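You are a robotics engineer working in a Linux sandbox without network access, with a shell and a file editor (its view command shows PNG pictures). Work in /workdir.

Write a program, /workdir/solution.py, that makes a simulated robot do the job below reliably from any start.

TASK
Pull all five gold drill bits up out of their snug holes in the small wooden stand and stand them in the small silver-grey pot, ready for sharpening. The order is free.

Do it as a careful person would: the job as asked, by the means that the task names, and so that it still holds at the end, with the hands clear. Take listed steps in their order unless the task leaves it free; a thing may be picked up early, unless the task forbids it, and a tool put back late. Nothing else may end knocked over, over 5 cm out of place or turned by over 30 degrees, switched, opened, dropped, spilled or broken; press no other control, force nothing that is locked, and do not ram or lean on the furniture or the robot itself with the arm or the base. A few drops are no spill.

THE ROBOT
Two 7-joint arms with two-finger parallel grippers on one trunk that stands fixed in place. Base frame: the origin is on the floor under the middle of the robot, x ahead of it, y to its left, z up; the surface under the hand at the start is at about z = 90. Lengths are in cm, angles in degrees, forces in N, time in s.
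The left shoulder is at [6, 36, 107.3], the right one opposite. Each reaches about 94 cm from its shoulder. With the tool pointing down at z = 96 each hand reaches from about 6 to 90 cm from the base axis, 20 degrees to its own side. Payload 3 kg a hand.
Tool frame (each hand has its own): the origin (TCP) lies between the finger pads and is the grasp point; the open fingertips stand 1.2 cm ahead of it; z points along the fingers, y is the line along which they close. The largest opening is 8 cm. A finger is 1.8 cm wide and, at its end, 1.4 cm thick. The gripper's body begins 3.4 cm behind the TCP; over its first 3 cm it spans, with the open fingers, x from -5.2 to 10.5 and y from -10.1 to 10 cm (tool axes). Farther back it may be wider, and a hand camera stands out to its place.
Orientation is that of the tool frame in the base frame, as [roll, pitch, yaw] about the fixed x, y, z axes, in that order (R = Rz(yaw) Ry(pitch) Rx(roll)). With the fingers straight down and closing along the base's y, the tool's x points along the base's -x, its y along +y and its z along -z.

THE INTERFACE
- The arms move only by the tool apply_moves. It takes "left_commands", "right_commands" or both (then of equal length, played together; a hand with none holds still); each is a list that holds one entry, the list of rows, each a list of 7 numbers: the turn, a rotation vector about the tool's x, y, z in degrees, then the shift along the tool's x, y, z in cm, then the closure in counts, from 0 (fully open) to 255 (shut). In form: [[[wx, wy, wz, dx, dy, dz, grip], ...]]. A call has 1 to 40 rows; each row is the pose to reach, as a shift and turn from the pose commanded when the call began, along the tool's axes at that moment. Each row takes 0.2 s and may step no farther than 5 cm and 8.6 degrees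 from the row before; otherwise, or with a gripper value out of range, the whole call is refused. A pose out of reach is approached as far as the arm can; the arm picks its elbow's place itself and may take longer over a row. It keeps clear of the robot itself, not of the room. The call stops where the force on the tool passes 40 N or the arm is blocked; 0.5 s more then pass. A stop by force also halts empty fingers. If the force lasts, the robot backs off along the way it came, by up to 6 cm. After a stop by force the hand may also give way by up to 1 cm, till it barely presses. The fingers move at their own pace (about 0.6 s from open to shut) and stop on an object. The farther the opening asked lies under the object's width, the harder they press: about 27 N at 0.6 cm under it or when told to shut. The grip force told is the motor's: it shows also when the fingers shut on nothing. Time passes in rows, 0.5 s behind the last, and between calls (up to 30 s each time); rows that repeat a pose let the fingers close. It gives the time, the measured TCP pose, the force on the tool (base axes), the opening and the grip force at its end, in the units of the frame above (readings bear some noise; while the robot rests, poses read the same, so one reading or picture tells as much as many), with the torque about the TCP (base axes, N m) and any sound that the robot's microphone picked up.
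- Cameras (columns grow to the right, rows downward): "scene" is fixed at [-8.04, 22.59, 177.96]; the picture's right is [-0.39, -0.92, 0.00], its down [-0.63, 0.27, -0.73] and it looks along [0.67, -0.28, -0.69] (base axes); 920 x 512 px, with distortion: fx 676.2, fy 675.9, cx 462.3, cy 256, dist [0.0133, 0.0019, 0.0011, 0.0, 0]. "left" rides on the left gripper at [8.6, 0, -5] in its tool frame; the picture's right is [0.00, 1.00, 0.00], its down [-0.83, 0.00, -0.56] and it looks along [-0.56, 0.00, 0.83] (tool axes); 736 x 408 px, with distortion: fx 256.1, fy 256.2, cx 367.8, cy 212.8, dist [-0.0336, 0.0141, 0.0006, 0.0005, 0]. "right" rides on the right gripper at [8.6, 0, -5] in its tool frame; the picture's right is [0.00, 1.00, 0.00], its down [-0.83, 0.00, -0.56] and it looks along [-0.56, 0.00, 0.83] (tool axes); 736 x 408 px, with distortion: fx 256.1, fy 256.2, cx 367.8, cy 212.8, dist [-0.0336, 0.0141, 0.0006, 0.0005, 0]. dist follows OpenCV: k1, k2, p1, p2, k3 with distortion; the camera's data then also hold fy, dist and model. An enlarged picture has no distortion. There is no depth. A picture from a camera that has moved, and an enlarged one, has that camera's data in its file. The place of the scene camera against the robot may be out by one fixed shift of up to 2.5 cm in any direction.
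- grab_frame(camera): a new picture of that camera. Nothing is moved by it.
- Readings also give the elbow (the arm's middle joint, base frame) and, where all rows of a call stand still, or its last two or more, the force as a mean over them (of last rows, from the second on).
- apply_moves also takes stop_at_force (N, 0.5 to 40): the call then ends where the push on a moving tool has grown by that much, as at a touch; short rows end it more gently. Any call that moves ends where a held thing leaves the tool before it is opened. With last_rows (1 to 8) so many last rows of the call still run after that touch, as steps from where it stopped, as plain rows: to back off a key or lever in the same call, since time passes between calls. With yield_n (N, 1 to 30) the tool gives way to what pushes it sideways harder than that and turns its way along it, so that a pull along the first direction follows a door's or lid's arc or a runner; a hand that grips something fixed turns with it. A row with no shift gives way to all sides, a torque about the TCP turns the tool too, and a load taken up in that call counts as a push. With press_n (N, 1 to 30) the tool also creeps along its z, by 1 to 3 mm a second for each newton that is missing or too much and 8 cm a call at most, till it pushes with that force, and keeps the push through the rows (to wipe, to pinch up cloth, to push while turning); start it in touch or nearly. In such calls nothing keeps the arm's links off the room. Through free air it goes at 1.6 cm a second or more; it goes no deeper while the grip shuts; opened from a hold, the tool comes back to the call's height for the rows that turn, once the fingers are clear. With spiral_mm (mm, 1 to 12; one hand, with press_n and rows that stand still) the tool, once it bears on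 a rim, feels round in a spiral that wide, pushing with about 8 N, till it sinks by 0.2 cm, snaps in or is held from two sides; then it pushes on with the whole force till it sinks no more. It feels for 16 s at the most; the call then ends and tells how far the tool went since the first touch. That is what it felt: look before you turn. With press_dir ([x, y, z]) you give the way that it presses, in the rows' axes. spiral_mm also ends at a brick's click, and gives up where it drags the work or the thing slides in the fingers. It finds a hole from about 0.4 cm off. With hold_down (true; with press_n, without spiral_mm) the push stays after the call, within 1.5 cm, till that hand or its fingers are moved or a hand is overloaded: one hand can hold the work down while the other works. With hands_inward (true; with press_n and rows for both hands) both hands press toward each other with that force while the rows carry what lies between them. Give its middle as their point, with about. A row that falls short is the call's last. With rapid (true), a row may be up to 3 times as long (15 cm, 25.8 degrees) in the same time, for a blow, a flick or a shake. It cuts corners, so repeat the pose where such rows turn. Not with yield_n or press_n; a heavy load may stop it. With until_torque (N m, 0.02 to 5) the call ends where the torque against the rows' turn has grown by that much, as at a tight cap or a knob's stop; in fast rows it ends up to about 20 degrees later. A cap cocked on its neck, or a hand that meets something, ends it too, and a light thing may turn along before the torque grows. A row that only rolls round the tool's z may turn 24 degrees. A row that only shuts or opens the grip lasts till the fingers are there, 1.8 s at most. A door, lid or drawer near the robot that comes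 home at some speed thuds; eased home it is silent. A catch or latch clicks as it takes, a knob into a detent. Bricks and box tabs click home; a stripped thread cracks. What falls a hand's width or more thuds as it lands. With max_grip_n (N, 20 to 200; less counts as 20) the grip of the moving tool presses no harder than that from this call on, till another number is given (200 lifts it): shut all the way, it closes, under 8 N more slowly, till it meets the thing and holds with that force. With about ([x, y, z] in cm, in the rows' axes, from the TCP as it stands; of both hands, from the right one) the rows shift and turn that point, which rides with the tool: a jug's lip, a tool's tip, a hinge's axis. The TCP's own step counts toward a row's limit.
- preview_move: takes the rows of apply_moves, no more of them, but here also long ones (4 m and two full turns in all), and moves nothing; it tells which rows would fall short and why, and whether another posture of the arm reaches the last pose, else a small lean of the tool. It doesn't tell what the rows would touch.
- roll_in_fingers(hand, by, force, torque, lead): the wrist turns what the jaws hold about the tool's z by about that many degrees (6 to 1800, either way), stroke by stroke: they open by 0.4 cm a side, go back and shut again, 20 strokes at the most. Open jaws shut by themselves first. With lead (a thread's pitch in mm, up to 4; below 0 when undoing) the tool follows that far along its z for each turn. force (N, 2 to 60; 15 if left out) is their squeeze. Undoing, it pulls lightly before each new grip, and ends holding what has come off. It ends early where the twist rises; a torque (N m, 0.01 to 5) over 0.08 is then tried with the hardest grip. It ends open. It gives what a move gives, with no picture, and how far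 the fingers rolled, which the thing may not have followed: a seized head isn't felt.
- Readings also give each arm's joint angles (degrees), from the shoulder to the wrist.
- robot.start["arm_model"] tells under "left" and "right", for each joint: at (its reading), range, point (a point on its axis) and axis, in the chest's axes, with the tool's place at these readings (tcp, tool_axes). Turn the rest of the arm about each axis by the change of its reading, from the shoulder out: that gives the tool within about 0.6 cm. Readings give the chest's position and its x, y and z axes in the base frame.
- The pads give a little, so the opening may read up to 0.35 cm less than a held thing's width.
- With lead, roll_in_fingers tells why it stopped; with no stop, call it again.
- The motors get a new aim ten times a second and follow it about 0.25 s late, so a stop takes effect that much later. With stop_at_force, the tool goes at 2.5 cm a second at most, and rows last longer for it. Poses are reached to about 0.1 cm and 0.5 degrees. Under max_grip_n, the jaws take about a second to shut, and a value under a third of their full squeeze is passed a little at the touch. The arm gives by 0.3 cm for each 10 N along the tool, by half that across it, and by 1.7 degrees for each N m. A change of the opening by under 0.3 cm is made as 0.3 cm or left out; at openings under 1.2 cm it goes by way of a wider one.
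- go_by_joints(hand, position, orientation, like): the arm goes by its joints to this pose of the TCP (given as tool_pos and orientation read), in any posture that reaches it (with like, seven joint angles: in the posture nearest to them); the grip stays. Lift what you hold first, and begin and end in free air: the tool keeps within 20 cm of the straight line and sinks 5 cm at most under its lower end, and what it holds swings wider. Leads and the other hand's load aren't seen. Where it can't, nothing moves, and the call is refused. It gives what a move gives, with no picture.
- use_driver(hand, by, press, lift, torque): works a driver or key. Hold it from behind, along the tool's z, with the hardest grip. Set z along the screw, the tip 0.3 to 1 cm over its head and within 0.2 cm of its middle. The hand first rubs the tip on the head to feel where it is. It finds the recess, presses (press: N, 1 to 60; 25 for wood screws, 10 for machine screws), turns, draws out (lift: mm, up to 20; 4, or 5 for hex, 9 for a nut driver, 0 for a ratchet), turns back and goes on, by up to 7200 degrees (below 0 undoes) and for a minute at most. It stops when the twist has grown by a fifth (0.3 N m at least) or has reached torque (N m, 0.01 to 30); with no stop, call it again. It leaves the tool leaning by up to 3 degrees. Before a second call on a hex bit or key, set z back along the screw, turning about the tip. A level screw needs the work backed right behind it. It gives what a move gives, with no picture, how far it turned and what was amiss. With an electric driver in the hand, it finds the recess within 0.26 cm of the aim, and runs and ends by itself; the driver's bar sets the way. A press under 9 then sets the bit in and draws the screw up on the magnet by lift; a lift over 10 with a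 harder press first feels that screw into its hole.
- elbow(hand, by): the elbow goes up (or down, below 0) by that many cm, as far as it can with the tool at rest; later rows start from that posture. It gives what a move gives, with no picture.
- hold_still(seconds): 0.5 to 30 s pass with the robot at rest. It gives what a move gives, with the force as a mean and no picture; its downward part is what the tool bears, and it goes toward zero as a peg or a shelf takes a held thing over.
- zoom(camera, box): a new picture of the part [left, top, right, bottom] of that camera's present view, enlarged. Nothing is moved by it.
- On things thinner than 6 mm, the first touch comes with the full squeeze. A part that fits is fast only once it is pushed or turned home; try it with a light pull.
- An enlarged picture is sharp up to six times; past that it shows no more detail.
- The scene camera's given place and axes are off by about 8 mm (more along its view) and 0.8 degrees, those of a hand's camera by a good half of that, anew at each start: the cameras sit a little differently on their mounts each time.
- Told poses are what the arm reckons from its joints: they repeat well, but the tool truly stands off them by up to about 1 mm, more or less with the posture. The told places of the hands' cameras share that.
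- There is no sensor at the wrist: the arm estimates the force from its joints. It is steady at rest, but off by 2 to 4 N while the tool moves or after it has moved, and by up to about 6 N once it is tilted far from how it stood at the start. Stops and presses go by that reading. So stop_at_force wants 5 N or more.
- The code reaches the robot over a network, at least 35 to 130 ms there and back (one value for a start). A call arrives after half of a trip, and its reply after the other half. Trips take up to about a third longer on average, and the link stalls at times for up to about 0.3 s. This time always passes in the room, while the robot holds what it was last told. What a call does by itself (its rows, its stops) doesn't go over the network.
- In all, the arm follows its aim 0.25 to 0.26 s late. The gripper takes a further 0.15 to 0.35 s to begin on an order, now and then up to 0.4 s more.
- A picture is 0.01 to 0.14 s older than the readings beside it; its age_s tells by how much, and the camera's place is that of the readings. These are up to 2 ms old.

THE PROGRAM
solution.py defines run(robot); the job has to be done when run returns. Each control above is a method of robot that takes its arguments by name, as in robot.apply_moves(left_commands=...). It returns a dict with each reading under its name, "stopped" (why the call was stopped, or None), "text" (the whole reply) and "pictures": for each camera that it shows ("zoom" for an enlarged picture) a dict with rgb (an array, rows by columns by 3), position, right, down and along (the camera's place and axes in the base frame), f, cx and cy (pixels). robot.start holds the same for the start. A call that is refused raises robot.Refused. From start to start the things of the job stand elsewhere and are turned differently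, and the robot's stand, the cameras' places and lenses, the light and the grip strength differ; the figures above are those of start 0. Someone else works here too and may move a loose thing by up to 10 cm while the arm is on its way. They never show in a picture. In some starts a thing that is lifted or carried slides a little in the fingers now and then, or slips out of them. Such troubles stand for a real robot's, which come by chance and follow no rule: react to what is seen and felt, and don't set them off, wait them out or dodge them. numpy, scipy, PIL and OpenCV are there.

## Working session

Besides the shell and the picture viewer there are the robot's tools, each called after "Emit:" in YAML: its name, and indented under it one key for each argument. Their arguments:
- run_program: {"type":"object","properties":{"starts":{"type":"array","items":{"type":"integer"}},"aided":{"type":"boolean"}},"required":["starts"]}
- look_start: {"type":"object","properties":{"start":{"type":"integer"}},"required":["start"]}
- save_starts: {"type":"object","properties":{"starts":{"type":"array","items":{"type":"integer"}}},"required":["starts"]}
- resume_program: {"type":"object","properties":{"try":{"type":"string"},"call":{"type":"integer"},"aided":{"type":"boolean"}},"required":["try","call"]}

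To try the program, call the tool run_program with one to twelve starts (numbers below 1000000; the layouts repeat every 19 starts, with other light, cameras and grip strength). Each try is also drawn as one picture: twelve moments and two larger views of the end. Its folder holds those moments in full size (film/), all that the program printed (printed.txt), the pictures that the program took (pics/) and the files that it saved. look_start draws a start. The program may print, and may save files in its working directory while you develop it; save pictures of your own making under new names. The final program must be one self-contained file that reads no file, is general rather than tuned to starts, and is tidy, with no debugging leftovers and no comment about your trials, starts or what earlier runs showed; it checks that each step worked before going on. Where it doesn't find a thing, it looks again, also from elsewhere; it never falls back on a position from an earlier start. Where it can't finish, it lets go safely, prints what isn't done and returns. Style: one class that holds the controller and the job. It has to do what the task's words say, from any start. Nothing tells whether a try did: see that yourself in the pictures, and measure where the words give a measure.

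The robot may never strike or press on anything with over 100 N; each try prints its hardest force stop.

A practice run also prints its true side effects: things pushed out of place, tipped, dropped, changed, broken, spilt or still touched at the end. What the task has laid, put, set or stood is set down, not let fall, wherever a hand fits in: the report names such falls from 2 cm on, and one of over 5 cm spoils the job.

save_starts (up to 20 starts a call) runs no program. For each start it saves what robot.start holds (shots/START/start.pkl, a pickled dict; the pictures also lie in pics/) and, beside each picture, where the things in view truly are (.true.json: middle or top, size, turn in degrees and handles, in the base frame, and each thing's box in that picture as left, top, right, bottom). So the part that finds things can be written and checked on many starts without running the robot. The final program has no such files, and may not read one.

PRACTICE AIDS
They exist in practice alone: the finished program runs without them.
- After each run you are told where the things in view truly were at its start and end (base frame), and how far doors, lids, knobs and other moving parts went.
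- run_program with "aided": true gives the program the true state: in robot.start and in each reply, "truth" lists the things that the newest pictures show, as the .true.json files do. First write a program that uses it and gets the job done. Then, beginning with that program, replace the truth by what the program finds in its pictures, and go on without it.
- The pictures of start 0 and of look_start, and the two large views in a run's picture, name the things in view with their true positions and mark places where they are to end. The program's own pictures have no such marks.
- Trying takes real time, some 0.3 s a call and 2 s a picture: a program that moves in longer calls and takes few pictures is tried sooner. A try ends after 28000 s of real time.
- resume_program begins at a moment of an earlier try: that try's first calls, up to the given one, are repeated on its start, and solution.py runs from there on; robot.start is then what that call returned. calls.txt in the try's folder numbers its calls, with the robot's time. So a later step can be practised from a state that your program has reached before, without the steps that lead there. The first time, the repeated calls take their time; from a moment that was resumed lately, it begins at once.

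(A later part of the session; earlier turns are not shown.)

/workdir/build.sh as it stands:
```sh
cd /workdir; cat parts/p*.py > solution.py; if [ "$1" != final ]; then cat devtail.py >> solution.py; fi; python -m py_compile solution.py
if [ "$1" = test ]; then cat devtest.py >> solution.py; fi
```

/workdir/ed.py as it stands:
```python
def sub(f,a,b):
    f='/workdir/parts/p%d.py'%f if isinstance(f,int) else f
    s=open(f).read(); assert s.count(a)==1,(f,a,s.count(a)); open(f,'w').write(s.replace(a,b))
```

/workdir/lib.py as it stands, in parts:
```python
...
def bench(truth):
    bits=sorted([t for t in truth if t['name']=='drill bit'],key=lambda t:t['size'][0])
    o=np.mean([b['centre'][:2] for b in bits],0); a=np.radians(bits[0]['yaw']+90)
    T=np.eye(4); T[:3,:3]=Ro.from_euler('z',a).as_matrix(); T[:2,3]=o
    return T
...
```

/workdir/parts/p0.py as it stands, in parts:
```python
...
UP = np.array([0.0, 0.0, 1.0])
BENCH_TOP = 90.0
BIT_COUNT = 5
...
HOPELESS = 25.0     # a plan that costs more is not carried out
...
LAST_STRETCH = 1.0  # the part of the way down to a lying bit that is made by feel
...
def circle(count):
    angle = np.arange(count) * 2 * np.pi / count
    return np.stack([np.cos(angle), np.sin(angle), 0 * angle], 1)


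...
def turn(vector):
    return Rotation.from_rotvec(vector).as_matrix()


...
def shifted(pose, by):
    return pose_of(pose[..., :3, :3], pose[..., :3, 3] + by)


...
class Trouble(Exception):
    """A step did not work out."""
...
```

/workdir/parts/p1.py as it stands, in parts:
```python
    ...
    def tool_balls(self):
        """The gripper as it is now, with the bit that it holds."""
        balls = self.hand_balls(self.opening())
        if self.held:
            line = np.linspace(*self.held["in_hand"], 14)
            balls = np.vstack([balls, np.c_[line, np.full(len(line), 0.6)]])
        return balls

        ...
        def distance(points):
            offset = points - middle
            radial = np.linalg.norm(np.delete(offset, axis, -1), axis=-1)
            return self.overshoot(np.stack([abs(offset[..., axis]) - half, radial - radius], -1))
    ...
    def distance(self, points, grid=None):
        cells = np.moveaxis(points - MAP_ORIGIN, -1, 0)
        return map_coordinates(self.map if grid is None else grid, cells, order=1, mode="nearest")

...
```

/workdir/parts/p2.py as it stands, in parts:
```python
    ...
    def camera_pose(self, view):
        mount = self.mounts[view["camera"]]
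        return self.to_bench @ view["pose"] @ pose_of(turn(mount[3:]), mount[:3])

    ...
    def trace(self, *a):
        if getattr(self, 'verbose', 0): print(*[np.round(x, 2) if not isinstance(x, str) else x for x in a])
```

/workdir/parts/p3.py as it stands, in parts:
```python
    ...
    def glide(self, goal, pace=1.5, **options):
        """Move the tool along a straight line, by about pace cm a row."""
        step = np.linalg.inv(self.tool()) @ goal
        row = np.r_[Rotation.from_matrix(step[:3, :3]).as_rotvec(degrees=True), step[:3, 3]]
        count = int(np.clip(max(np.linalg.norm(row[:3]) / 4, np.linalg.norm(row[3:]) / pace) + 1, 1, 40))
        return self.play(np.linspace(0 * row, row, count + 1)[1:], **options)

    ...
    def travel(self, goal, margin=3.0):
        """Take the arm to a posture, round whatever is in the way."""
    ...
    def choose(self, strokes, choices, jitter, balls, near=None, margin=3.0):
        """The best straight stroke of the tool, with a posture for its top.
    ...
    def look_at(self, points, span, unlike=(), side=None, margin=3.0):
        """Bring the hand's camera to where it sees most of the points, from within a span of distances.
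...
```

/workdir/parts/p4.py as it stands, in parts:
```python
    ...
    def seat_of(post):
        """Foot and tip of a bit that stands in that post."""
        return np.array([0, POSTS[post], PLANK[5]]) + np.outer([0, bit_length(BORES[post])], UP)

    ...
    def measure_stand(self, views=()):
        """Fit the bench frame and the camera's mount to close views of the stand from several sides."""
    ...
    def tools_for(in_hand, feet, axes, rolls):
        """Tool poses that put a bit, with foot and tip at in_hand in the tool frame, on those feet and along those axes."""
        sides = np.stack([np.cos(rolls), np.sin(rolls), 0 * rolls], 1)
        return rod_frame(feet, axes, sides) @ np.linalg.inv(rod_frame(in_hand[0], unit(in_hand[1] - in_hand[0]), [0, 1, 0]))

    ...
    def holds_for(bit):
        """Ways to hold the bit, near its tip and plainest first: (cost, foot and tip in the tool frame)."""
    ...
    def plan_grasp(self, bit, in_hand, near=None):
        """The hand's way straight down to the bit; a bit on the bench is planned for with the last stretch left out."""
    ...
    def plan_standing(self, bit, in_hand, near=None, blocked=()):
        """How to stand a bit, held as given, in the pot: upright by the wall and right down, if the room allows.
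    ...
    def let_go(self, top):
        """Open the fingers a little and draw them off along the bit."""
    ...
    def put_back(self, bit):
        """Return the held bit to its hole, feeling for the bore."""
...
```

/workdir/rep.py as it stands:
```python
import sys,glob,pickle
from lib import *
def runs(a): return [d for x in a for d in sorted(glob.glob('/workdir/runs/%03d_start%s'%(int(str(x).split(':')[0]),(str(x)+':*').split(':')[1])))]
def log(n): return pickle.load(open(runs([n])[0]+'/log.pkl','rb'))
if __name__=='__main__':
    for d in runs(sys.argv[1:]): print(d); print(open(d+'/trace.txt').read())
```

```bash
cd /workdir; cat > /tmp/e.py <<'E'
import sys; sys.path.insert(0,'/workdir')
from ed import sub
sub(4,"shifted(ends, (7.5 + 6 * loose) * UP), ends, cost","shifted(ends, 7.5 * UP), ends, cost")
sub(4,'''        for cost, in_hand in self.holds_for(bit):
            if best and best[0] < 3.0 + cost:
                break
            grasp = self.plan_grasp(bit, in_hand)
            if best and best[0] < 1.0 + cost + grasp["cost"]:
                continue
            standing = self.plan_standing(bit, in_hand, grasp["posture"])
            if standing["cost"] < HOPELESS:
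                grasp = self.plan_grasp(bit, in_hand, standing["posture"])
            self.trace("plan", in_hand[0], grasp["cost"], standing["cost"], standing["choice"])
            cost += grasp["cost"] + min(standing["cost"], HOPELESS - 5 if bit["where"] == "bench" else np.inf)
            if not best or cost < best[0]:
                best = cost, in_hand, grasp
        if best[0] > HOPELESS + 5:
            raise Trouble("the hand finds no room to take a bit to the pot")
        return best[1:]
''','''        for cost, in_hand in self.holds_for(bit):
            if best[0] < 3.0 + cost:
                break
            grasp = self.plan_grasp(bit, in_hand)
            cost += 6 * sum(np.linalg.norm(in_hand - failed) < 0.5 for failed in bit["failed_holds"])
            if best[0] < 1.0 + cost + grasp["cost"]:
                continue
            standing = self.plan_standing(bit, in_hand, grasp["posture"])
            if standing["cost"] < HOPELESS:
                grasp = self.plan_grasp(bit, in_hand, standing["posture"])
            self.trace("plan", in_hand[0], grasp["cost"], standing["cost"], standing["choice"])
            cost += grasp["cost"] + min(standing["cost"], REGRIP if bit["where"] == "bench" else np.inf)
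            if cost < best[0]:
                best = cost, in_hand, grasp
        if len(best) == 1:
            raise Trouble("the hand finds no room to take a bit to the pot")
        return best[1:]
''')
sub(4,'''        best = None
        for cost, in_hand in self.holds_for''','''        best = (HOPELESS + REGRIP,)
        for cost, in_hand in self.holds_for''')
sub(0,'''MOST_TRIES = 9 ''','''REGRIP = 15.0       # what it costs to set a bit down and take it anew
MOST_TRIES = 9 ''')
sub(4,'''where="stand",
                          ends=self.seat_of(post), tries=0) for post in sorted(np.argsort(-scores)[:BIT_COUNT])[::-1]]''','''where="stand", ends=self.seat_of(post),
                          tries=0, failed_holds=[]) for post in sorted(np.argsort(-scores)[:BIT_COUNT])[::-1]]''')
sub(4,'''            self.glide(end, 0.2, stop_at_force=6)
''','''            self.glide(end, 0.2, stop_at_force=7)
''')
sub(4,'''            if not lying:
                self.measure_stand()
''','''            if lying:
                bit["failed_holds"].append(in_hand)
            else:
                self.measure_stand()
''')
sub(4,'''        self.glide(plan["end"], stop_at_force=10)
        if lying:
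''','''        if not self.glide(plan["end"], stop_at_force=10) and lying:
''')
sub(4,'''        self.put_back(bit)
        raise Trouble("a bit could not be stood in the pot")
''','''        self.put_down(bit)
        raise Trouble("a bit could not be stood in the pot")

    def put_down(self, bit):
        """Free the hand of a bit so that it can be taken anew: in its hole, or if held too near its foot, on the bench."""
        if np.linalg.norm(bit["in_hand"][0]) > 6:
            self.put_back(bit)
        else:
            self.lay_aside(bit)

    def lay_aside(self, bit):
        """Lay a bit that is held crosswise on a clear part of the bench."""
        def strokes(choices):
            axes = turn(choices[:, 2:3] * UP)[:, :, 0]
            middles = np.c_[choices[:, :2], np.full(len(choices), BENCH_TOP + bit["diameter"] / 2 + LAST_STRETCH)]
            ends = self.tools_for(bit["in_hand"], middles - axes * bit["length"] / 2, axes, choices[:, 2] + choices[:, 3])
            around = middles[:, None] + np.vstack([r * circle(16) + 2 * UP for r in (0, 4, 8, 12)])
            cost = 20 * np.maximum(3 - self.distance(around), 0).mean(1) + 50 * (ends[:, 2, 2] > -0.9)
            return shifted(ends, 7.5 * UP), ends, cost + 5 * np.maximum(-40 - choices[:, 0], 0)

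        choices = self.random.uniform([-40, -20, -np.pi, -np.pi], [10, 35, np.pi, np.pi], (2000, 4))
        plan = self.choose(strokes, choices, np.array([2, 2, 0.2, 0]), self.tool_balls())
        self.trace("aside", plan["cost"], plan["choice"])
        if plan["cost"] > HOPELESS:
            raise Trouble("the hand finds no room to lay a bit down")
        self.travel(plan["posture"])
        self.glide(plan["end"], stop_at_force=10)
        self.glide(shifted(plan["end"], -(LAST_STRETCH + 0.2) * UP), 0.2, stop_at_force=7)
        self.let_go(plan["top"])
''')
sub(4,'''                    self.put_back(self.held)
''','''                    self.put_down(self.held)
''')
sub(4,'''            for _ in range(2):
                views.append(self.look_at(guesses[0], (15, 23), views))
''','''            rays = self.camera_pose(views[0])[:3, 3] - guesses[0]
            marks = np.vstack([guesses[0] + height * rays / rays[:, 2:] for height in (0, 0, 4, 8)])
            for _ in range(2):
                views.append(self.look_at(marks, (16, 24), views))
''')
sub(2,'''            if other["where"] in ("stand", "pot"):
''','''            if other["ends"] is not None:
''')
E
python /tmp/e.py; sh build.sh test; grep -n "HOPELESS" parts/p4.py
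```

```text
89:            if plan["cost"] < HOPELESS:
302:        best = (HOPELESS + REGRIP,)
311:            if standing["cost"] < HOPELESS:
392:            if plan["cost"] > HOPELESS:
437:        if plan["cost"] > HOPELESS:
447:        if plan["cost"] > HOPELESS:
```

```bash
cd /workdir; cat > /tmp/e.py <<'E'
import sys; sys.path.insert(0,'/workdir')
from ed import sub
sub(4,'''                for cost, less, depth in ways for sign in (1, -1)]
''','''                for cost, less, depth in ways for sign in (1, -1) if depth * np.cos(tilt - less) < 2.8]
''')
sub(4,'''        best = (HOPELESS + REGRIP,)
        for cost, in_hand in self.holds_for(bit):
            if best[0] < 3.0 + cost:
                break
''','''        least, best = np.inf, None
        for cost, in_hand in self.holds_for(bit):
            if least < 3.0 + cost:
                break
''')
sub(4,'''            if best[0] < 1.0 + cost + grasp["cost"]:
                continue
''','''            if grasp["cost"] > HOPELESS or least < 1.0 + cost + grasp["cost"]:
                continue
''')
sub(4,'''            if standing["cost"] < HOPELESS:
                grasp = self.plan_grasp(bit, in_hand, standing["posture"])
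''','''            if standing["cost"] < HOPELESS:
                again = self.plan_grasp(bit, in_hand, standing["posture"])
                grasp = again if again["cost"] < HOPELESS else grasp
            elif bit["where"] == "stand":
                continue
''')
sub(4,'''            if cost < best[0]:
                best = cost, in_hand, grasp
        if len(best) == 1:
            raise Trouble("the hand finds no room to take a bit to the pot")
        return best[1:]
''','''            if cost < least:
                least, best = cost, (in_hand, grasp)
        if not best:
            raise Trouble("the hand finds no room to take a bit to the pot")
        return best
''')
E
python /tmp/e.py; sh build.sh test; sed -n 296,325p parts/p4.py
```

```text
        choices[::2, 2:4] = 0
        choices[:1600, 5] = -0.5
        return self.choose(strokes, choices, np.array([0.3, 0.3, 0.4, 0.4, 0.15, 0.4]), balls, near)

    def plan_transfer(self, bit):
        """A way to hold the bit that suits both its place and the pot, with the stroke that takes it."""
        least, best = np.inf, None
        for cost, in_hand in self.holds_for(bit):
            if least < 3.0 + cost:
                break
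            grasp = self.plan_grasp(bit, in_hand)
            cost += 6 * sum(np.linalg.norm(in_hand - failed) < 0.5 for failed in bit["failed_holds"])
            if grasp["cost"] > HOPELESS or least < 1.0 + cost + grasp["cost"]:
                continue
            standing = self.plan_standing(bit, in_hand, grasp["posture"])
            if standing["cost"] < HOPELESS:
                again = self.plan_grasp(bit, in_hand, standing["posture"])
                grasp = again if again["cost"] < HOPELESS else grasp
            elif bit["where"] == "stand":
                continue
            self.trace("plan", in_hand[0], grasp["cost"], standing["cost"], standing["choice"])
            cost += grasp["cost"] + min(standing["cost"], REGRIP if bit["where"] == "bench" else np.inf)
            if cost < least:
                least, best = cost, (in_hand, grasp)
        if not best:
            raise Trouble("the hand finds no room to take a bit to the pot")
        return best

    # ---------------------------------------------------------------- the steps of the job
```

Emit:
run_program:
  starts: [19,26,28,24]
  aided: true

```text
start 19: the program ran to its end; ended at 634 s after 357 calls; force stops 1, the hardest at 40 N; side effects: none; picture: runs/021_start19/film.png
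truly, at the start (base frame, cm): drill bit middle [75.0, 18.0, 97.5], turned -90.0 degrees; brush pot middle [60.5, 29.8, 94.3], turned 162.0 degrees; drill bit middle [75.0, 21.0, 97.1], turned -90.0 degrees; drill bit middle [75.0, 24.0, 96.7], turned -90.0 degrees; drill bit middle [75.0, 27.0, 96.3], turned -90.0 degrees; drill bit middle [75.0, 30.0, 95.9], turned -90.0 degrees; sisal buffing wheel middle [45.0, 34.0, 106.0], turned to 0.0 degrees (shut 0.0, open 360.0); aluminum strip middle [67.8, -70.6, 90.1], turned -10.0 degrees; second strip end middle [66.5, -78.0, 90.1], turned to 0.0 degrees (shut 0.0, open 130.0); spray can middle [83.0, -37.0, 100.0], turned -90.0 degrees; buffing machine switch middle [36.4, 55.0, 95.2], turned to -0.0 degrees (shut 0.0, open 50.0); door knob middle [28.0, 35.0, 92.4], turned -90.0 degrees; oil bottle middle [75.0, -27.0, 98.5], turned -90.0 degrees; plain steel plate middle [30.0, 23.0, 90.5], turned -93.0 degrees; chuck guard middle [42.4, -4.9, 127.3], turned to 0.0 degrees (shut 0.0, open 100.0); cotton buffing wheel middle [45.0, 76.0, 106.0], turned to 0.0 degrees (shut 0.0, open 360.0)
truly, at the end (base frame, cm): drill bit middle [61.5, 30.5, 97.1], turned -57.0 degrees; brush pot middle [60.4, 29.8, 94.3], turned 162.0 degrees; drill bit middle [58.7, 29.6, 96.7], turned 54.0 degrees; drill bit middle [60.0, 31.4, 96.3], turned -60.0 degrees; drill bit middle [59.7, 30.4, 95.6], turned -169.0 degrees; drill bit middle [62.0, 28.6, 95.6], turned -98.0 degrees; aluminum strip middle [67.8, -70.6, 90.1], turned -10.0 degrees; sisal buffing wheel middle [45.0, 34.0, 106.0], turned to 0.0 degrees (shut 0.0, open 360.0); second strip end middle [66.5, -78.0, 90.1], turned to 0.0 degrees (shut 0.0, open 130.0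); spray can middle [83.0, -37.0, 100.0], turned -90.0 degrees; fluid bottle middle [78.3, 26.7, 161.0], turned -93.0 degrees; tape roll middle [81.1, 38.5, 154.2], turned -89.0 degrees; oil bottle middle [75.0, -27.0, 98.5], turned -90.0 degrees
truly, parts that move: sisal buffing wheel turns from 0 (shut) to 360 (open) degrees: 0 at the start, 0 to 0 on the way, 0 at the end; second strip end turns from 0 (shut) to 130 (open) degrees: 0 at the start, 0 to 0 on the way, 0 at the end; buffing machine switch turns from 0 (shut) to 50 (open) degrees: -0 at the start, -0 to -0 on the way, -0 at the end; chuck guard turns from 0 (shut) to 100 (open) degrees: 0 at the start, 0 to 0 on the way, 0 at the end; cotton buffing wheel turns from 0 (shut) to 360 (open) degrees: 0 at the start, 0 to 0 on the way, 0 at the end; tapper crank turns from 0 (shut) to 360 (open) degrees: 0 at the start, 0 to 0 on the way, 0 at the end; tapper slider slides from 0 (shut) to 41 (open) mm: 0.4 at the start, 0.4 to 0.4 on the way, 0.4 at the end; drill press chuck turns from 0 (shut) to 360 (open) degrees: 0 at the start, 0 to 0 on the way, 0 at the end
Trouble: a bit slipped out of the fingers
Trouble: the fingers did not get the bit
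Trouble: a bit slipped out of the fingers
Trouble: a bit could not be stood in the pot
Trouble: a bit slipped out of the fingers
Trouble: a bit could not be stood in the pot
Done: all five bits stand in the pot.
t=634 cpu=136 calls=358

start 26: the program ran to its end; ended at 346 s after 168 calls; force stops 0; side effects: none; picture: runs/021_start26/film.png
truly, at the start (base frame, cm): drill bit middle [75.0, 8.0, 97.5], turned -90.0 degrees; brush pot middle [46.8, 13.7, 94.3], turned 53.0 degrees; drill bit middle [75.0, 11.0, 97.1], turned -90.0 degrees; drill bit middle [75.0, 14.0, 96.7], turned -90.0 degrees; drill bit middle [75.0, 17.0, 96.3], turned -90.0 degrees; drill bit middle [75.0, 20.0, 95.9], turned -90.0 degrees; tapper crank middle [43.0, -62.5, 120.0], turned to 0.0 degrees (shut 0.0, open 360.0); tapper spindle middle [43.0, -58.0, 115.1], slid to 0.0 (shut 0.0, open 1.2); tapper slider middle [42.0, -58.0, 115.6], slid to 0.04 (shut 0.0, open 4.1); sisal buffing wheel middle [45.0, 24.0, 106.0], turned to 0.0 degrees (shut 0.0, open 360.0); cotton buffing wheel middle [45.0, 66.0, 106.0], turned to 0.0 degrees (shut 0.0, open 360.0); compound box middle [70.0, 47.0, 92.0], turned -82.0 degrees; aluminum strip middle [67.8, -80.6, 90.1], turned -10.0 degrees; second strip end middle [66.5, -88.0, 90.1], turned to 0.0 degrees (shut 0.0, open 130.0); spray can middle [83.0, -47.0, 100.0], turned -90.0 degrees; tape roll middle [81.0, 42.6, 154.2], turned -90.0 degrees
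truly, at the end (base frame, cm): drill bit middle [48.5, 13.0, 97.0], turned -93.0 degrees; brush pot middle [46.8, 13.7, 94.3], turned 53.0 degrees; drill bit middle [47.1, 15.1, 96.5], turned 69.0 degrees; drill bit middle [46.2, 12.1, 96.4], turned -116.0 degrees; drill bit middle [47.5, 13.0, 95.6], turned 57.0 degrees; drill bit middle [47.1, 11.9, 95.4], turned -105.0 degrees; tapper crank middle [43.0, -62.5, 120.0], turned to 0.0 degrees (shut 0.0, open 360.0); tapper spindle middle [43.0, -58.0, 115.1], slid to 0.0 (shut 0.0, open 1.2); tapper slider middle [42.0, -58.0, 115.6], slid to 0.04 (shut 0.0, open 4.1); sisal buffing wheel middle [45.0, 24.0, 106.0], turned to 0.0 degrees (shut 0.0, open 360.0); drill press speed dial middle [50.0, -7.5, 143.0], turned to 0.0 degrees (shut 0.0, open 120.0); drill press chuck middle [45.0, -15.0, 125.9], turned to 0.0 degrees (shut 0.0, open 360.0); chuck guard middle [42.4, -14.9, 127.3], turned to 0.0 degrees (shut 0.0, open 100.0); drill press quill middle [45.0, -15.0, 136.0], slid to -0.0 (shut -0.1, open 6.2); drill press switch middle [37.4, -15.0, 144.2], turned to -0.0 degrees (shut 0.0, open 50.0); aluminum strip middle [67.8, -80.6, 90.1], turned -10.0 degrees
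truly, parts that move: tapper crank turns from 0 (shut) to 360 (open) degrees: 0 at the start, 0 to 0 on the way, 0 at the end; tapper spindle slides from 0 (shut) to 12 (open) mm: 0 at the start, 0 to 0 on the way, 0 at the end; tapper slider slides from 0 (shut) to 41 (open) mm: 0.4 at the start, 0.4 to 0.4 on the way, 0.4 at the end; sisal buffing wheel turns from 0 (shut) to 360 (open) degrees: 0 at the start, 0 to 0 on the way, 0 at the end; cotton buffing wheel turns from 0 (shut) to 360 (open) degrees: 0 at the start, 0 to 0 on the way, 0 at the end; second strip end turns from 0 (shut) to 130 (open) degrees: 0 at the start, 0 to 0 on the way, 0 at the end; drill press speed dial turns from 0 (shut) to 120 (open) degrees: 0 at the start, 0 to 0 on the way, 0 at the end; drill press chuck turns from 0 (shut) to 360 (open) degrees: 0 at the start, 0 to 0 on the way, 0 at the end
Trouble: a bit slipped out of the fingers
Trouble: a bit slipped out of the fingers
Done: all five bits stand in the pot.
t=346 cpu=69 calls=169

start 28: the program ran to its end; ended at 609 s after 300 calls; force stops 0; side effects: none; picture: runs/021_start28/film.png
truly, at the start (base frame, cm): drill bit middle [80.0, 23.0, 97.5], turned -90.0 degrees; brush pot middle [42.8, 22.3, 94.3], turned 82.0 degrees; drill bit middle [80.0, 26.0, 97.1], turned -90.0 degrees; drill bit middle [80.0, 29.0, 96.7], turned -90.0 degrees; drill bit middle [80.0, 32.0, 96.3], turned -90.0 degrees; drill bit middle [80.0, 35.0, 95.9], turned -90.0 degrees; chuck guard middle [47.4, 0.1, 127.3], turned to 0.0 degrees (shut 0.0, open 100.0); drill press chuck middle [50.0, 0.0, 125.9], turned to 0.0 degrees (shut 0.0, open 360.0); sisal buffing wheel middle [50.0, 39.0, 106.0], turned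 to 0.0 degrees (shut 0.0, open 360.0); drill press quill middle [50.0, 0.0, 136.0], slid to -0.0 (shut -0.1, open 6.2); door knob middle [33.0, 40.0, 92.4], turned -90.0 degrees; buffing machine switch middle [41.4, 60.0, 95.2], turned to -0.0 degrees (shut 0.0, open 50.0); plain steel plate middle [35.0, 28.0, 90.5], turned -93.0 degrees; drilled steel plate middle [34.0, -23.0, 90.5], turned -93.0 degrees; cotton buffing wheel middle [50.0, 81.0, 106.0], turned to 0.0 degrees (shut 0.0, open 360.0); tapper slider middle [47.0, -43.0, 115.6], slid to 0.04 (shut 0.0, open 4.1)
truly, at the end (base frame, cm): drill bit middle [41.2, 21.9, 97.1], turned -105.0 degrees; brush pot middle [42.8, 22.3, 94.3], turned 82.0 degrees; drill bit middle [42.0, 23.7, 96.7], turned -71.0 degrees; drill bit middle [43.7, 23.2, 96.3], turned -83.0 degrees; drill bit middle [42.3, 20.7, 95.9], turned 177.0 degrees; drill bit middle [44.0, 21.7, 95.5], turned -101.0 degrees; sisal buffing wheel middle [50.0, 39.0, 106.0], turned to 0.0 degrees (shut 0.0, open 360.0); chuck guard middle [47.4, 0.1, 127.3], turned to 0.0 degrees (shut 0.0, open 100.0); drill press quill middle [50.0, 0.0, 136.0], slid to -0.0 (shut -0.1, open 6.2); drill press chuck middle [50.0, 0.0, 125.9], turned to 0.0 degrees (shut 0.0, open 360.0); tapper slider middle [47.0, -43.0, 115.6], slid to 0.04 (shut 0.0, open 4.1); door knob middle [33.0, 40.0, 92.4], turned -90.0 degrees; tapper crank middle [48.0, -47.5, 120.0], turned to 0.0 degrees (shut 0.0, open 360.0); buffing machine switch middle [41.4, 60.0, 95.2], turned to -0.0 degrees (shut 0.0, open 50.0); plain steel plate middle [35.0, 28.0, 90.5], turned -93.0 degrees; tape roll middle [86.1, 43.5, 154.2], turned -89.0 degrees
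truly, parts that move: chuck guard turns from 0 (shut) to 100 (open) degrees: 0 at the start, 0 to 0 on the way, 0 at the end; drill press chuck turns from 0 (shut) to 360 (open) degrees: 0 at the start, 0 to 0 on the way, 0 at the end; sisal buffing wheel turns from 0 (shut) to 360 (open) degrees: 0 at the start, 0 to 0 on the way, 0 at the end; drill press quill slides from -1 (shut) to 62 (open) mm: -0 at the start, -0 to -0 on the way, -0 at the end; buffing machine switch turns from 0 (shut) to 50 (open) degrees: -0 at the start, -0 to -0 on the way, -0 at the end; cotton buffing wheel turns from 0 (shut) to 360 (open) degrees: 0 at the start, 0 to 0 on the way, 0 at the end; tapper slider slides from 0 (shut) to 41 (open) mm: 0.4 at the start, 0.4 to 0.4 on the way, 0.4 at the end; tapper crank turns from 0 (shut) to 360 (open) degrees: 0 at the start, 0 to 0 on the way, 0 at the end
Trouble: a bit slipped out of the fingers
Trouble: a bit slipped out of the fingers
Trouble: a bit could not be stood in the pot
Trouble: a bit could not be stood in the pot
Trouble: a bit could not be stood in the pot
Trouble: a bit could not be stood in the pot
Trouble: a bit could not be stood in the pot
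Done: all five bits stand in the pot.
t=609 cpu=122 calls=301

start 24: the program ran to its end; ended at 317 s after 173 calls; force stops 0; side effects: none; picture: runs/021_start24/film.png
truly, at the start (base frame, cm): drill bit middle [61.5, 72.8, 97.5], turned -45.0 degrees; brush pot middle [56.7, 57.8, 94.3], turned 95.0 degrees; drill bit middle [59.4, 75.0, 97.1], turned -45.0 degrees; drill bit middle [57.3, 77.1, 96.7], turned -45.0 degrees; drill bit middle [55.2, 79.2, 96.3], turned -45.0 degrees; drill bit middle [53.0, 81.3, 95.9], turned -45.0 degrees; chuck guard middle [54.7, 33.5, 127.3], turned to 0.0 degrees (shut 0.0, open 100.0); drill press chuck middle [56.6, 35.4, 125.9], turned to 0.0 degrees (shut 0.0, open 360.0); drill press quill middle [56.6, 35.4, 136.0], slid to -0.0 (shut -0.1, open 6.2); sisal buffing wheel middle [29.0, 62.9, 106.0], turned to 0.0 degrees (shut 0.0, open 360.0); tapper slider middle [84.9, 2.9, 115.6], slid to 0.04 (shut 0.0, open 4.1); plain steel plate middle [26.2, 44.5, 90.5], turned -48.0 degrees; drilled steel plate middle [61.5, 7.8, 90.5], turned -48.0 degrees; door knob middle [16.3, 51.6, 92.4], turned -45.0 degrees; tapper crank middle [88.7, 0.4, 120.0], turned to 0.0 degrees (shut 0.0, open 360.0)
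truly, at the end (base frame, cm): drill bit middle [55.3, 58.4, 97.1], turned -105.0 degrees; brush pot middle [56.9, 58.4, 94.3], turned 87.0 degrees; drill bit middle [58.0, 57.7, 96.4], turned -70.0 degrees; drill bit middle [57.1, 59.6, 96.1], turned -53.0 degrees; drill bit middle [57.5, 56.9, 95.8], turned 124.0 degrees; drill bit middle [58.5, 58.9, 95.5], turned -68.0 degrees; sisal buffing wheel middle [29.0, 62.9, 106.0], turned to 0.0 degrees (shut 0.0, open 360.0); drill press chuck middle [56.6, 35.4, 125.9], turned to 0.0 degrees (shut 0.0, open 360.0); chuck guard middle [54.7, 33.5, 127.3], turned to 0.0 degrees (shut 0.0, open 100.0); drill press quill middle [56.6, 35.4, 136.0], slid to -0.0 (shut -0.1, open 6.2); plain steel plate middle [26.2, 44.5, 90.5], turned -48.0 degrees; tapper slider middle [84.9, 2.9, 115.6], slid to 0.04 (shut 0.0, open 4.1); door knob middle [16.3, 51.6, 92.4], turned -45.0 degrees; drilled steel plate middle [61.5, 7.8, 90.5], turned -48.0 degrees; tapper crank middle [88.7, 0.4, 120.0], turned to 0.0 degrees (shut 0.0, open 360.0)
truly, parts that move: chuck guard turns from 0 (shut) to 100 (open) degrees: 0 at the start, 0 to 0 on the way, 0 at the end; drill press chuck turns from 0 (shut) to 360 (open) degrees: 0 at the start, 0 to 0 on the way, 0 at the end; drill press quill slides from -1 (shut) to 62 (open) mm: -0 at the start, -0 to -0 on the way, -0 at the end; sisal buffing wheel turns from 0 (shut) to 360 (open) degrees: 0 at the start, 0 to 0 on the way, 0 at the end; tapper slider slides from 0 (shut) to 41 (open) mm: 0.4 at the start, 0.4 to 0.4 on the way, 0.4 at the end; tapper crank turns from 0 (shut) to 360 (open) degrees: 0 at the start, 0 to 0 on the way, 0 at the end; drill press switch turns from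 0 (shut) to 50 (open) degrees: -0 at the start, -0 to -0 on the way, -0 at the end; drill press feed lever turns from 0 (shut) to 80 (open) degrees: -0 at the start, -0 to -0 on the way, -0 at the end
Trouble: a bit slipped out of the fingers
Trouble: a bit slipped out of the fingers
Done: all five bits stand in the pot.
t=317 cpu=60 calls=174
```

```bash
cd /workdir; python sm.py 21:19 21:28 | cut -c1-700; grep -v -E " (look|pot_in|potted|stand|spot|posts|confirm) " runs/021_start19/trace.txt | tr -s ' ' | cut -c1-150 | sed -n 1,110p
```

```text
021_start19 err [ 0.01 -0.04 -0.  ] -0.04 0:POT[-14.5   5.8]t0 
  18:grip0.52 22:tilt{0.6: 1000} 26:tilt{0.6: 0} 27:open 
  36:grip0.7 43:tilt{0.7: 64} 52:open 56:touch 73:touch 
  74:grip0.63 74:STOP stopped in row 1 (left hand): the force on the tool passed its limit a 78:tilt{0.7: 85} 96:open 
  100:grip0.56 105:touch 106:open 110:tilt{0.7: 90} 122:touch 
  123:grip0.55 127:hold[-11.4 -11.9  14.6]t0 127:tilt{0.7: 1038} 132:hold[-5.9 -0.3 -0.9]t0 132:tilt{0.7: 1019} 133:open 136:tilt{0.7: 18} 
  142:grip0.8 146:hold[ 0.1 -0.   5. ]t1 157:open 
  166:grip0.9 173:tilt{0.9: 90} 191:open 195:touch 
  196:grip0.74 202:open 219:touch 
  220:grip0.74 224:hold[-9.6 -5.9 16.4]t19 224:tilt{0.9: 1037} 229:touch 230:hold[-11.9   1.4   1. ]t19 230:tilt{0.9: 1018} 234:hold[-7.9 -6.6 12.2]t19 234:tilt{0.9: 1025} 237:hold[-2.5  8.1  8.3]t19 237:tilt{0.9: 1049} 239:hold[-8.4 -4.4 17.7]t19 239:tilt{0.9: 1034} 243:touch 244:hold[-11.9   1.4   1.3]t19 244:tilt{0.9: 1018} 248:hold[-8.9  8.8 12.2]t19 248:tilt{0.9: 1028} 250:hold[-8.2  7.  11.1]t19 250:tilt{0.9: 1044} 252:hold[-5.   7.1 10. ]t19 256:touch 257:hold[-11.7  -1.2   0.4]t19 257:tilt{0.9: 1018} 261:hold[-3.7 -6.1 10.1]t19 261:tilt{0.9: 1038} 263:hold[ -5.8 -10.6  12.3]t19 263:tilt{0.9: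 1043} 265:hold[ -7.3 -12.5  13.7]t19 269:touch 270:hold[-11.7   0.5   0.7]t19 270:tilt{0.9: 1
  330:grip1.0 335:hold[0.1 0.  5.8]t0 346:open
021_start28 err [-0.01 -0.06  0.  ] 0.28 0:POT[-37.2  -6.7]t0 
  21:grip0.6 26:hold[-0.  -0.1  4.5]t0 31:open 
  43:grip0.7 50:tilt{0.7: 90} 57:open 
  62:grip0.55 66:hold[-11.7   3.6  17.1]t1 66:tilt{0.7: 1029} 71:hold[-4.7  0.4 -1. ]t1 71:tilt{0.7: 1} 72:open 
  83:grip0.81 88:hold[-0.1  0.   5.1]t0 93:open 
  104:grip0.91 113:tilt{0.9: 90} 122:open 126:touch 
  127:grip0.73 133:open 150:touch 
  151:grip0.73 156:open 171:touch 
  172:grip0.73 177:open 191:touch 
  192:grip0.73 197:open 213:touch 
  214:grip0.73 219:open 235:touch 
  236:grip0.73 240:hold[-12.4   8.4  13.3]t0 240:tilt{0.9: 1032} 244:touch 245:hold[-7.3 -1.2  1.6]t0 245:tilt{0.9: 1000} 249:hold[-5.7  5.8 11.9]t0 249:tilt{0.9: 1036} 251:hold[-6.7 -6.9 14.7]t0 251:tilt{0.9: 1061} 254:hold[-12.4   7.3  16. ]t0 254:tilt{0.9: 1032} 259:hold[-10.9  -2.9   0.6]t0 259:tilt{0.9: 1001} 261:hold[-9.5 -2.9  0.5]t0 263:hold[-8.3 -2.9  0.6]t0 264:touch 265:hold[-7.3 -2.9  0.4]t0 266:open 270:tilt{0.9: 0} 
  277:grip0.99 283:hold[ 0.  -0.   5.9]t0 288:open
9 17 idle 77.77
14 22 plan [-0. -0. 9.7] 0.44 0.8 [ 1.65 -0.47 0.11 -0.52 0.27 -1.3 ]
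18 32 grip 1.0 0.52 [-0.4 0.6 1.6] [ 0. 5.99 100.56]
19 34 standing 0.8 [ 1.47 -1.17 0.08 0.25 0.23 -3.56]
26 44 down 0.0 0.07 [-0.7 -0.8 2.9]
32 53 plan [-0. -0. 10.2] 0.54 0.72 [-0.66 -1.69 -0.06 0.31 -1.31 -2.19]
36 62 grip 1.0 0.7 [-0.1 -0.1 1.2] [ 0.05 3.02 100.99]
38 66 FORCED DROP at [ -3.02 8.82 117.31]
51 86 loose [-7.94 4.35 90.18 -0.45 10.83 95.18] [0.5 0.63 0.69] [0.89 0.89 0.42] [0.73]
51 86 plan [-8.75 0. 5.18] 18.67 0.88 [-0.42 1.61 -0.17 0.27 2.62 -0.55]
51 86 plan [8.75 0. 5.18] 18.62 0.8 [ 2. 1.34 -0.42 -0.1 -0.43 -2.09]
51 86 plan [-7.59 0. 4.59] 15.03 2.39 [-0.52 1.85 0.11 0.02 2.55 0.89]
51 86 plan [7.59 0. 4.59] 14.9 2.3 [-0.48 1.77 0.14 -0.08 -0.81 1. ]
51 86 plan [-9.37 0. 3.03] 8.3 4.0 [-0.59 2.46 -0.04 -0.21 2.96 1.55]
51 86 plan [-6.16 0. 3.87] 4.23 7.56 [ 1.47 0.94 -0.12 0. 2.71 2.5 ]
51 86 plan [-4.46 0. 3.01] 6.07 14.18 [-0.31 1.33 -0.49 0.62 2.15 4.02]
56 110 grip 0.0 2.0 [-3.6 2.5 0.5] [-3.55 8.87 95.51]
67 125 loose [-7.42 3.39 90.15 -0.69 10.66 95.17] [0.51 0.62 0.66] [0.9 0.85 0.35] [0.71]
67 125 plan [-8.74 0. 5.18] 11.39 0.86 [ 1.33 0.9 0.13 0.57 2.7 -0.22]
67 125 plan [8.74 0. 5.18] 11.33 0.86 [-0.69 2.36 -0.19 0.36 -0.5 -0.62]
67 125 plan [-7.58 0. 4.6 ] 7.78 3.86 [ 1.42 0.86 -1.5 1.25 0.21 1.29]
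67 125 plan [-9.37 0. 3.04] 3.5 3.5 [-0.81 1.93 -1.26 -0.59 2.65 -0.55]
74 STOP apply_moves stopped in row 1 (left hand): the force on the tool passed its limit at 40 N (the readings are from after the stop); the commanded
74 148 grip 1.0 0.63 [-1.7 -0.9 1. ] [-2.16 9.86 95.75]
88 169 loose [-47.95 3.64 90.54 -41.54 2.82 99.57] [-0.04 -0.03 0.97] [ 0.75 0.11 -0.2 ] [0.32]
95 181 loose [-10.94 4.45 90.35 -1.67 10.44 91.54] [0.61 0.62 0.67] [-0.03 0.44 0.19] [0.55]
95 181 plan [2.98 0. 1.17] 24.36 100.2 [ 0.73 0.43 -0.54 -3.8 -0.34 3.84]
100 197 grip 1.0 0.56 [-1.5 -0.5 2.9] [-8.35 6.08 91.34]
101 200 standing 82.2 [ 1.57 0.27 -3.75 -1.36 -0.81 3.64]
101 200 aside 3.19 [-29.32 -3.09 0.74 1.26]
117 226 loose [-32.66 -6.37 90.35 -24.53 1.19 90.17] [0.86 0.86 0.88] [0.78 0.53 0.79] [0.94]
117 226 plan [8.5 0. 0.71] 10.89 7.81 [ 1.03 1.37 -3.31 -0.32 -1.1 1.59]
117 226 plan [-9.26 0. -1.45] 2.76 16.57 [-1.97 -1.88 3.74 -4.42 -0.85 0.44]
117 226 plan [ 9.26 0. -1.45] 2.68 66.64 [-0.75 1.14 -0.24 -1.78 -0.89 3.24]
117 226 plan [-6.9 0. 0.74] 3.23 12.13 [ 1.43 0.77 -2.22 -3.09 2.18 3.29]
117 226 plan [6.9 0. 0.74] 3.29 13.22 [-0.65 2.66 -1.07 -3.63 -0.99 4.08]
117 226 plan [-5. 0. 0.77] 3.29 23.65 [-0.27 -0.61 -2.44 -2.04 2.09 4.46]
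117 226 plan [5. 0. 0.77] 2.39 90.06 [-1.16 0.66 -0.14 -3.03 -0.93 4.27]
117 226 plan [-3. 0. 0.8] 2.35 60.47 [ 1.48 -0.39 -3.54 0.6 1.94 3.73]
117 226 plan [3. 0. 0.8] 2.47 169.18 [ 1.67 2.2 -2.17 -3.66 -1. 1.89]
117 226 plan [-1.2 0. 0.83] 2.41 89.12 [-0.5 0.42 3.01 1.2 -0.66 2.47]
117 226 plan [1.2 0. 0.83] 2.53 270.32 [ 0.56 1.11 0.24 -3.07 0.06 3.49]
123 252 grip 1.0 0.55 [ 0.2 -0.1 1.8] [-27.6 -1.68 91.21]
124 255 standing 11.64 [ 1.57 -1.24 -3.26 -0.32 1.78 4.81]
132 271 down 0.0 3.7 [-0.6 5. -1.5]
138 281 plan [-0. -0. 11.] 0.52 0.68 [-0.19 1.73 -0.03 -0.22 0.54 -3.68]
142 290 grip 1.0 0.8 [-0.5 -0.6 2.2] [ 0.04 -0.05 101.8 ]
143 293 standing 0.64 [-0.31 1.65 0.08 -0.12 0.52 -0.33]
150 302 down 0.0 3.81 [-0.5 -1.2 1.2]
152 303 down 0.0 2.41 [0.6 0. 2.3]
154 305 down 0.0 1.3 [-1. 0.2 2.7]
156 306 down 0.0 0.01 [-1.5 -0.2 2.6]
162 315 plan [-0. -0. 11.8] 0.72 1.59 [ 1.65 0.89 0.19 -0.01 0.64 -0.61]
166 326 grip 1.0 0.9 [-0.3 0.8 2.9] [ 0.05 -3.03 102.58]
168 330 FORCED DROP at [ -2.5 -0.86 112.01]
183 351 loose [-40.04 16.2 90.45 -49.39 9.08 95.28] [0.06 0.09 0.1 ] [0.05 0.02 0.06] [0.08]
190 362 loose [ -4.74 0.91 90.25 -17.42 1.59 90.45] [0.53 0.84 0.85] [0.58 0.5 0.88] [0.83]
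190 362 plan [-3. 0. 0.8] 22.82 80.66 [-1.39 -0.7 -0.07 -0.03 -0.78 2.92]
190 362 plan [3. 0. 0.8] 15.33 151.68 [ 0.88 -0.28 -2.38 -3.46 -1.07 4.19]
190 362 plan [1.2 0. 0.77] 3.04 264.52 [ 0.95 0.31 -2.73 -2.03 -0.84 3.15]
196 382 grip 1.0 0.74 [-0.5 -0.2 0.5] [-5.94 0.91 91.27]
197 384 standing 216.1 [ 1.9 1.94 -2.34 -2.1 -0.81 4.17]
197 384 aside 2.78 [-30.08 -3.03 2.28 0.25]
213 410 loose [-25.9 -7.37 91.19 -34.45 1.99 90.43] [0.87 0.89 0.89] [0.36 0.93 0.65] [0.97]
213 410 plan [-10.08 0. 0.15] 17.79 8.89 [ 1.11 1.26 -1.26 -2.96 2.08 1.52]
213 410 plan [10.08 0. 0.15] 16.98 9.56 [ 1.22 1.28 -1.14 -3.23 -1.02 1.55]
213 410 plan [-10.67 0. -2.44] 2.57 17.71 [-1.13 -1.71 3.21 -3.05 -0.8 -1.3 ]
213 410 plan [10.67 0. -2.44] 3.79 24.03 [ 1.17 0.9 -1.34 -2.8 -0.92 2.82]
213 410 plan [-8.48 0. 0.24] 3.38 12.34 [ 1.22 0.76 -1.24 -3.14 2.1 1.56]
213 410 plan [8.48 0. 0.24] 4.76 13.72 [ 1.14 0.83 -1.14 -4.84 -0.94 3.91]
213 410 plan [-4.99 0. 0.45] 1.57 49.93 [-1.29 -1.49 -1.72 -1.74 -0.84 3.87]
213 410 plan [4.99 0. 0.45] 2.43 119.69 [-0.28 1.45 1.61 -4.14 -0.14 2.79]
213 410 plan [-2.99 0. 0.57] 1.24 87.09 [-0.42 -1.1 0.3 -0.3 -0.79 4. ]
213 410 plan [2.99 0. 0.57] 1.58 241.78 [ 1.8 0.57 -3.68 -0.73 -0.91 1.8 ]
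213 410 plan [-1.2 0. 0.68] 1.17 97.1 [-1.25 0.47 4.31 -1.14 -0.82 3.77]
213 410 plan [1.2 0. 0.68] 1.39 208.03 [ 1.58 1.18 -2.97 -2.66 -0.95 4.1 ]
220 437 grip 1.0 0.74 [-0.1 -0.9 1.4] [-31.64 -1.09 91.3 ]
221 440 standing 11.29 [ 1.47 1.12 -1.17 -3.04 2.13 1.59]
230 455 down 1.0 8.5 [-0.5 5.8 -1.2]
237 463 standing 12.76 [ 1.66 1.29 -0.86 -3.11 2.1 1.54]
244 473 down 1.0 8.49 [-1.9 5.1 -2.5]
250 480 standing 16.6 [ 1.87 0.82 -3.79 0.52 1.44 4.55]
257 490 down 1.0 8.51 [-2. 5. -0.9]
263 498 standing 15.89 [ 1.79 -1.02 -3.36 -0.79 1.36 4.24]
270 509 down 1.0 8.49 [0.3 4. 0.9]
276 516 standing 14.03 [ 1.54 1.18 -2.09 -3.66 1.92 4.8 ]
283 527 down 1.0 8.47 [ 0.9 4.2 -2.7]
290 536 standing 17.11 [-0.9 2.08 -3.59 0.23 2.02 4.67]
298 548 down 1.0 10.65 [-1.4 5.1 -2.2]
306 556 standing 17.4 [ 1.14 0.15 -2.31 -0.28 2.12 5.01]
313 569 down 0.0 7.58 [-3.4 5.7 -3.5]
315 571 down 0.0 6.14 [-1.8 4.9 -3.4]
317 572 down 0.0 5.02 [-0.8 5.1 -2.7]
319 573 down 0.0 3.87 [-1.9 5.2 -2.7]
325 583 plan [-0. -0. 12.6] 1.53 0.77 [ 2.02 1.22 -0.41 0.15 0.51 -2.44]
330 596 grip 1.0 1.0 [-1.5 -0.2 1.5] [ 0.01 -6.04 103.35]
331 598 standing 0.75 [ 1.27 0.75 0. -0.1 0.56 -0.63]
339 611 down 0.0 3.88 [-2.9 0. 0.5]
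341 612 down 0.0 2.45 [-1.5 0.4 1.5]
343 613 down 0.0 1.27 [-2. 0.3 1.1]
345 615 down 0.0 -0.04 [-0.4 0.3 0.3]
```

```bash
cd /workdir; grep -v -E " (look|pot_in|potted|stand|spot|posts|confirm) " runs/021_start28/trace.txt | tr -s ' ' | awk '$1>=100 && $1<=242' | cut -d' ' -f1,3-10 | cut -c1-70 | head -60
```

```text
104 grip 1.0 0.91 [ 0.9 0. -2.2] [
108 FORCED DROP at [-24.19 -7.57 122.63]
121 loose [-26.4 -6.44 90.32 -36.78 0.88 90.45] [0.84
121 plan [-3. 0. 0.78] 2.24 54.04 [-0.14 0.01
121 plan [3. 0. 0.78] 3.42 175.51 [-1.16 1.25
121 plan [-1.2 0. 0.76] 2.25 57.09 [ 0.93
121 plan [1.2 0. 0.76] 3.5 181.14 [ 1.46
127 grip 1.0 0.73 [ 1.2 0.1 -2.8] [-28.86
128 standing 45.07 [ 1.51 -0.01 0.1 -0.03 1.57
128 aside 1.97 [-20.59 1.22 1.22 -2.28]
145 loose [-22.68 -4.77 90.45 -18.6 7.26 90.26] [0.89
145 plan [-5. 0. 0.68] 2.82 23.28 [-0.01 -0.12
145 plan [5. 0. 0.68] 2.48 120.34 [-0.78 -1.35
145 plan [-3. 0. 0.71] 2.34 55.81 [ 1.67
145 plan [3. 0. 0.71] 2.06 225.66 [ 2.04
145 plan [-1.2 0. 0.73] 2.29 67.94 [ 1.79
145 plan [1.2 0. 0.73] 2.03 289.95 [ 0.07
151 grip 1.0 0.73 [ 0.2 0. -1.7] [-22.25
152 standing 274.89 [ 0.93 1.16 -3.98 -2.47 -1.42
152 aside 1.7 [-20.78 1.82 1.31 2.71]
167 loose [-22.31 -4.4 90.45 -19.52 7.99 90.28] [0.89
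167 plan [-5. 0. 0.68] 2.72 23.44 [-0.32 -0.05
167 plan [5. 0. 0.68] 2.82 194.74 [ 0.03
167 plan [-3. 0. 0.71] 2.03 57.43 [-0.93 -0.03
167 plan [3. 0. 0.71] 2.27 222.93 [ 1.31
167 plan [-1.2 0. 0.73] 1.94 77.54 [ 1.82
167 plan [1.2 0. 0.73] 2.2 263.32 [ 1.72
172 grip 1.0 0.73 [-0.1 1. -1.8] [-22.01 -3.22
173 standing 58.34 [ 1.4 0.12 -3.26 -0.36 1.8
173 aside 1.71 [-20.17 0.35 1.18 -1.15]
187 loose [-22.43 -5.48 90.45 -17.9 6.39 90.26] [0.9
187 plan [-8.5 0. 0.62] 8.86 10.63 [-0.62 1.93
187 plan [-5. 0. 0.68] 2.68 22.34 [-0.3 2.78
187 plan [5. 0. 0.68] 2.14 108.57 [ 0.48
187 plan [-3. 0. 0.71] 2.33 53.48 [ 1.41
187 plan [3. 0. 0.71] 1.96 199.35 [ 1.07
187 plan [-1.2 0. 0.73] 2.28 71.81 [ 2.43
187 plan [1.2 0. 0.73] 1.92 258.49 [ 0.75
192 grip 1.0 0.73 [ 0.5 0.1 -1.8] [-22.02
193 standing 321.54 [-1.35 1.89 0.26 0.13 0.11 3.31]
193 aside 1.72 [-19.56 3.37 1.31 2.4 ]
208 loose [-20.97 -2.77 90.45 -18.11 9.6 90.37] [0.89
208 plan [-5. 0. 0.72] 3.24 25.08 [-1.16 -0.36
208 plan [5. 0. 0.72] 3.26 160.57 [-0.07 1.36
208 plan [-3. 0. 0.73] 2.53 52.14 [ 1.6
208 plan [3. 0. 0.73] 2.62 174.41 [-0.93 -0.34
208 plan [-1.2 0. 0.74] 2.03 69.04 [-1.1 1.66
208 plan [1.2 0. 0.74] 2.2 189.43 [ 1.15
214 grip 1.0 0.73 [ 0.3 0.6 -1.4] [-20.69
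215 standing 74.23 [ 0.07 -1.58 -4.24 2.14 1.75
215 aside 1.77 [-19.13 -1.72 0.85 -2.65]
231 loose [-23.28 -6.48 90.35 -14.97 3.13 90.45] [0.86
231 plan [-10.87 0. -1.71] 15.2 9.3 [ 1.36
231 plan [10.87 0. -1.71] 15.06 18.66 [ 2.42
231 plan [-8.5 0. 0.82] 2.86 12.14 [-2. -0.5
231 plan [8.5 0. 0.82] 3.04 12.27 [-0.86 1.53
231 plan [-5. 0. 0.79] 2.66 22.13 [-0.39 2.28
231 plan [5. 0. 0.79] 2.24 89.83 [-0.12 -0.25
231 plan [-3. 0. 0.77] 2.17 56.97 [-1.44 0.03
231 plan [3. 0. 0.77] 2.28 180.66 [-1.9 0.87
```

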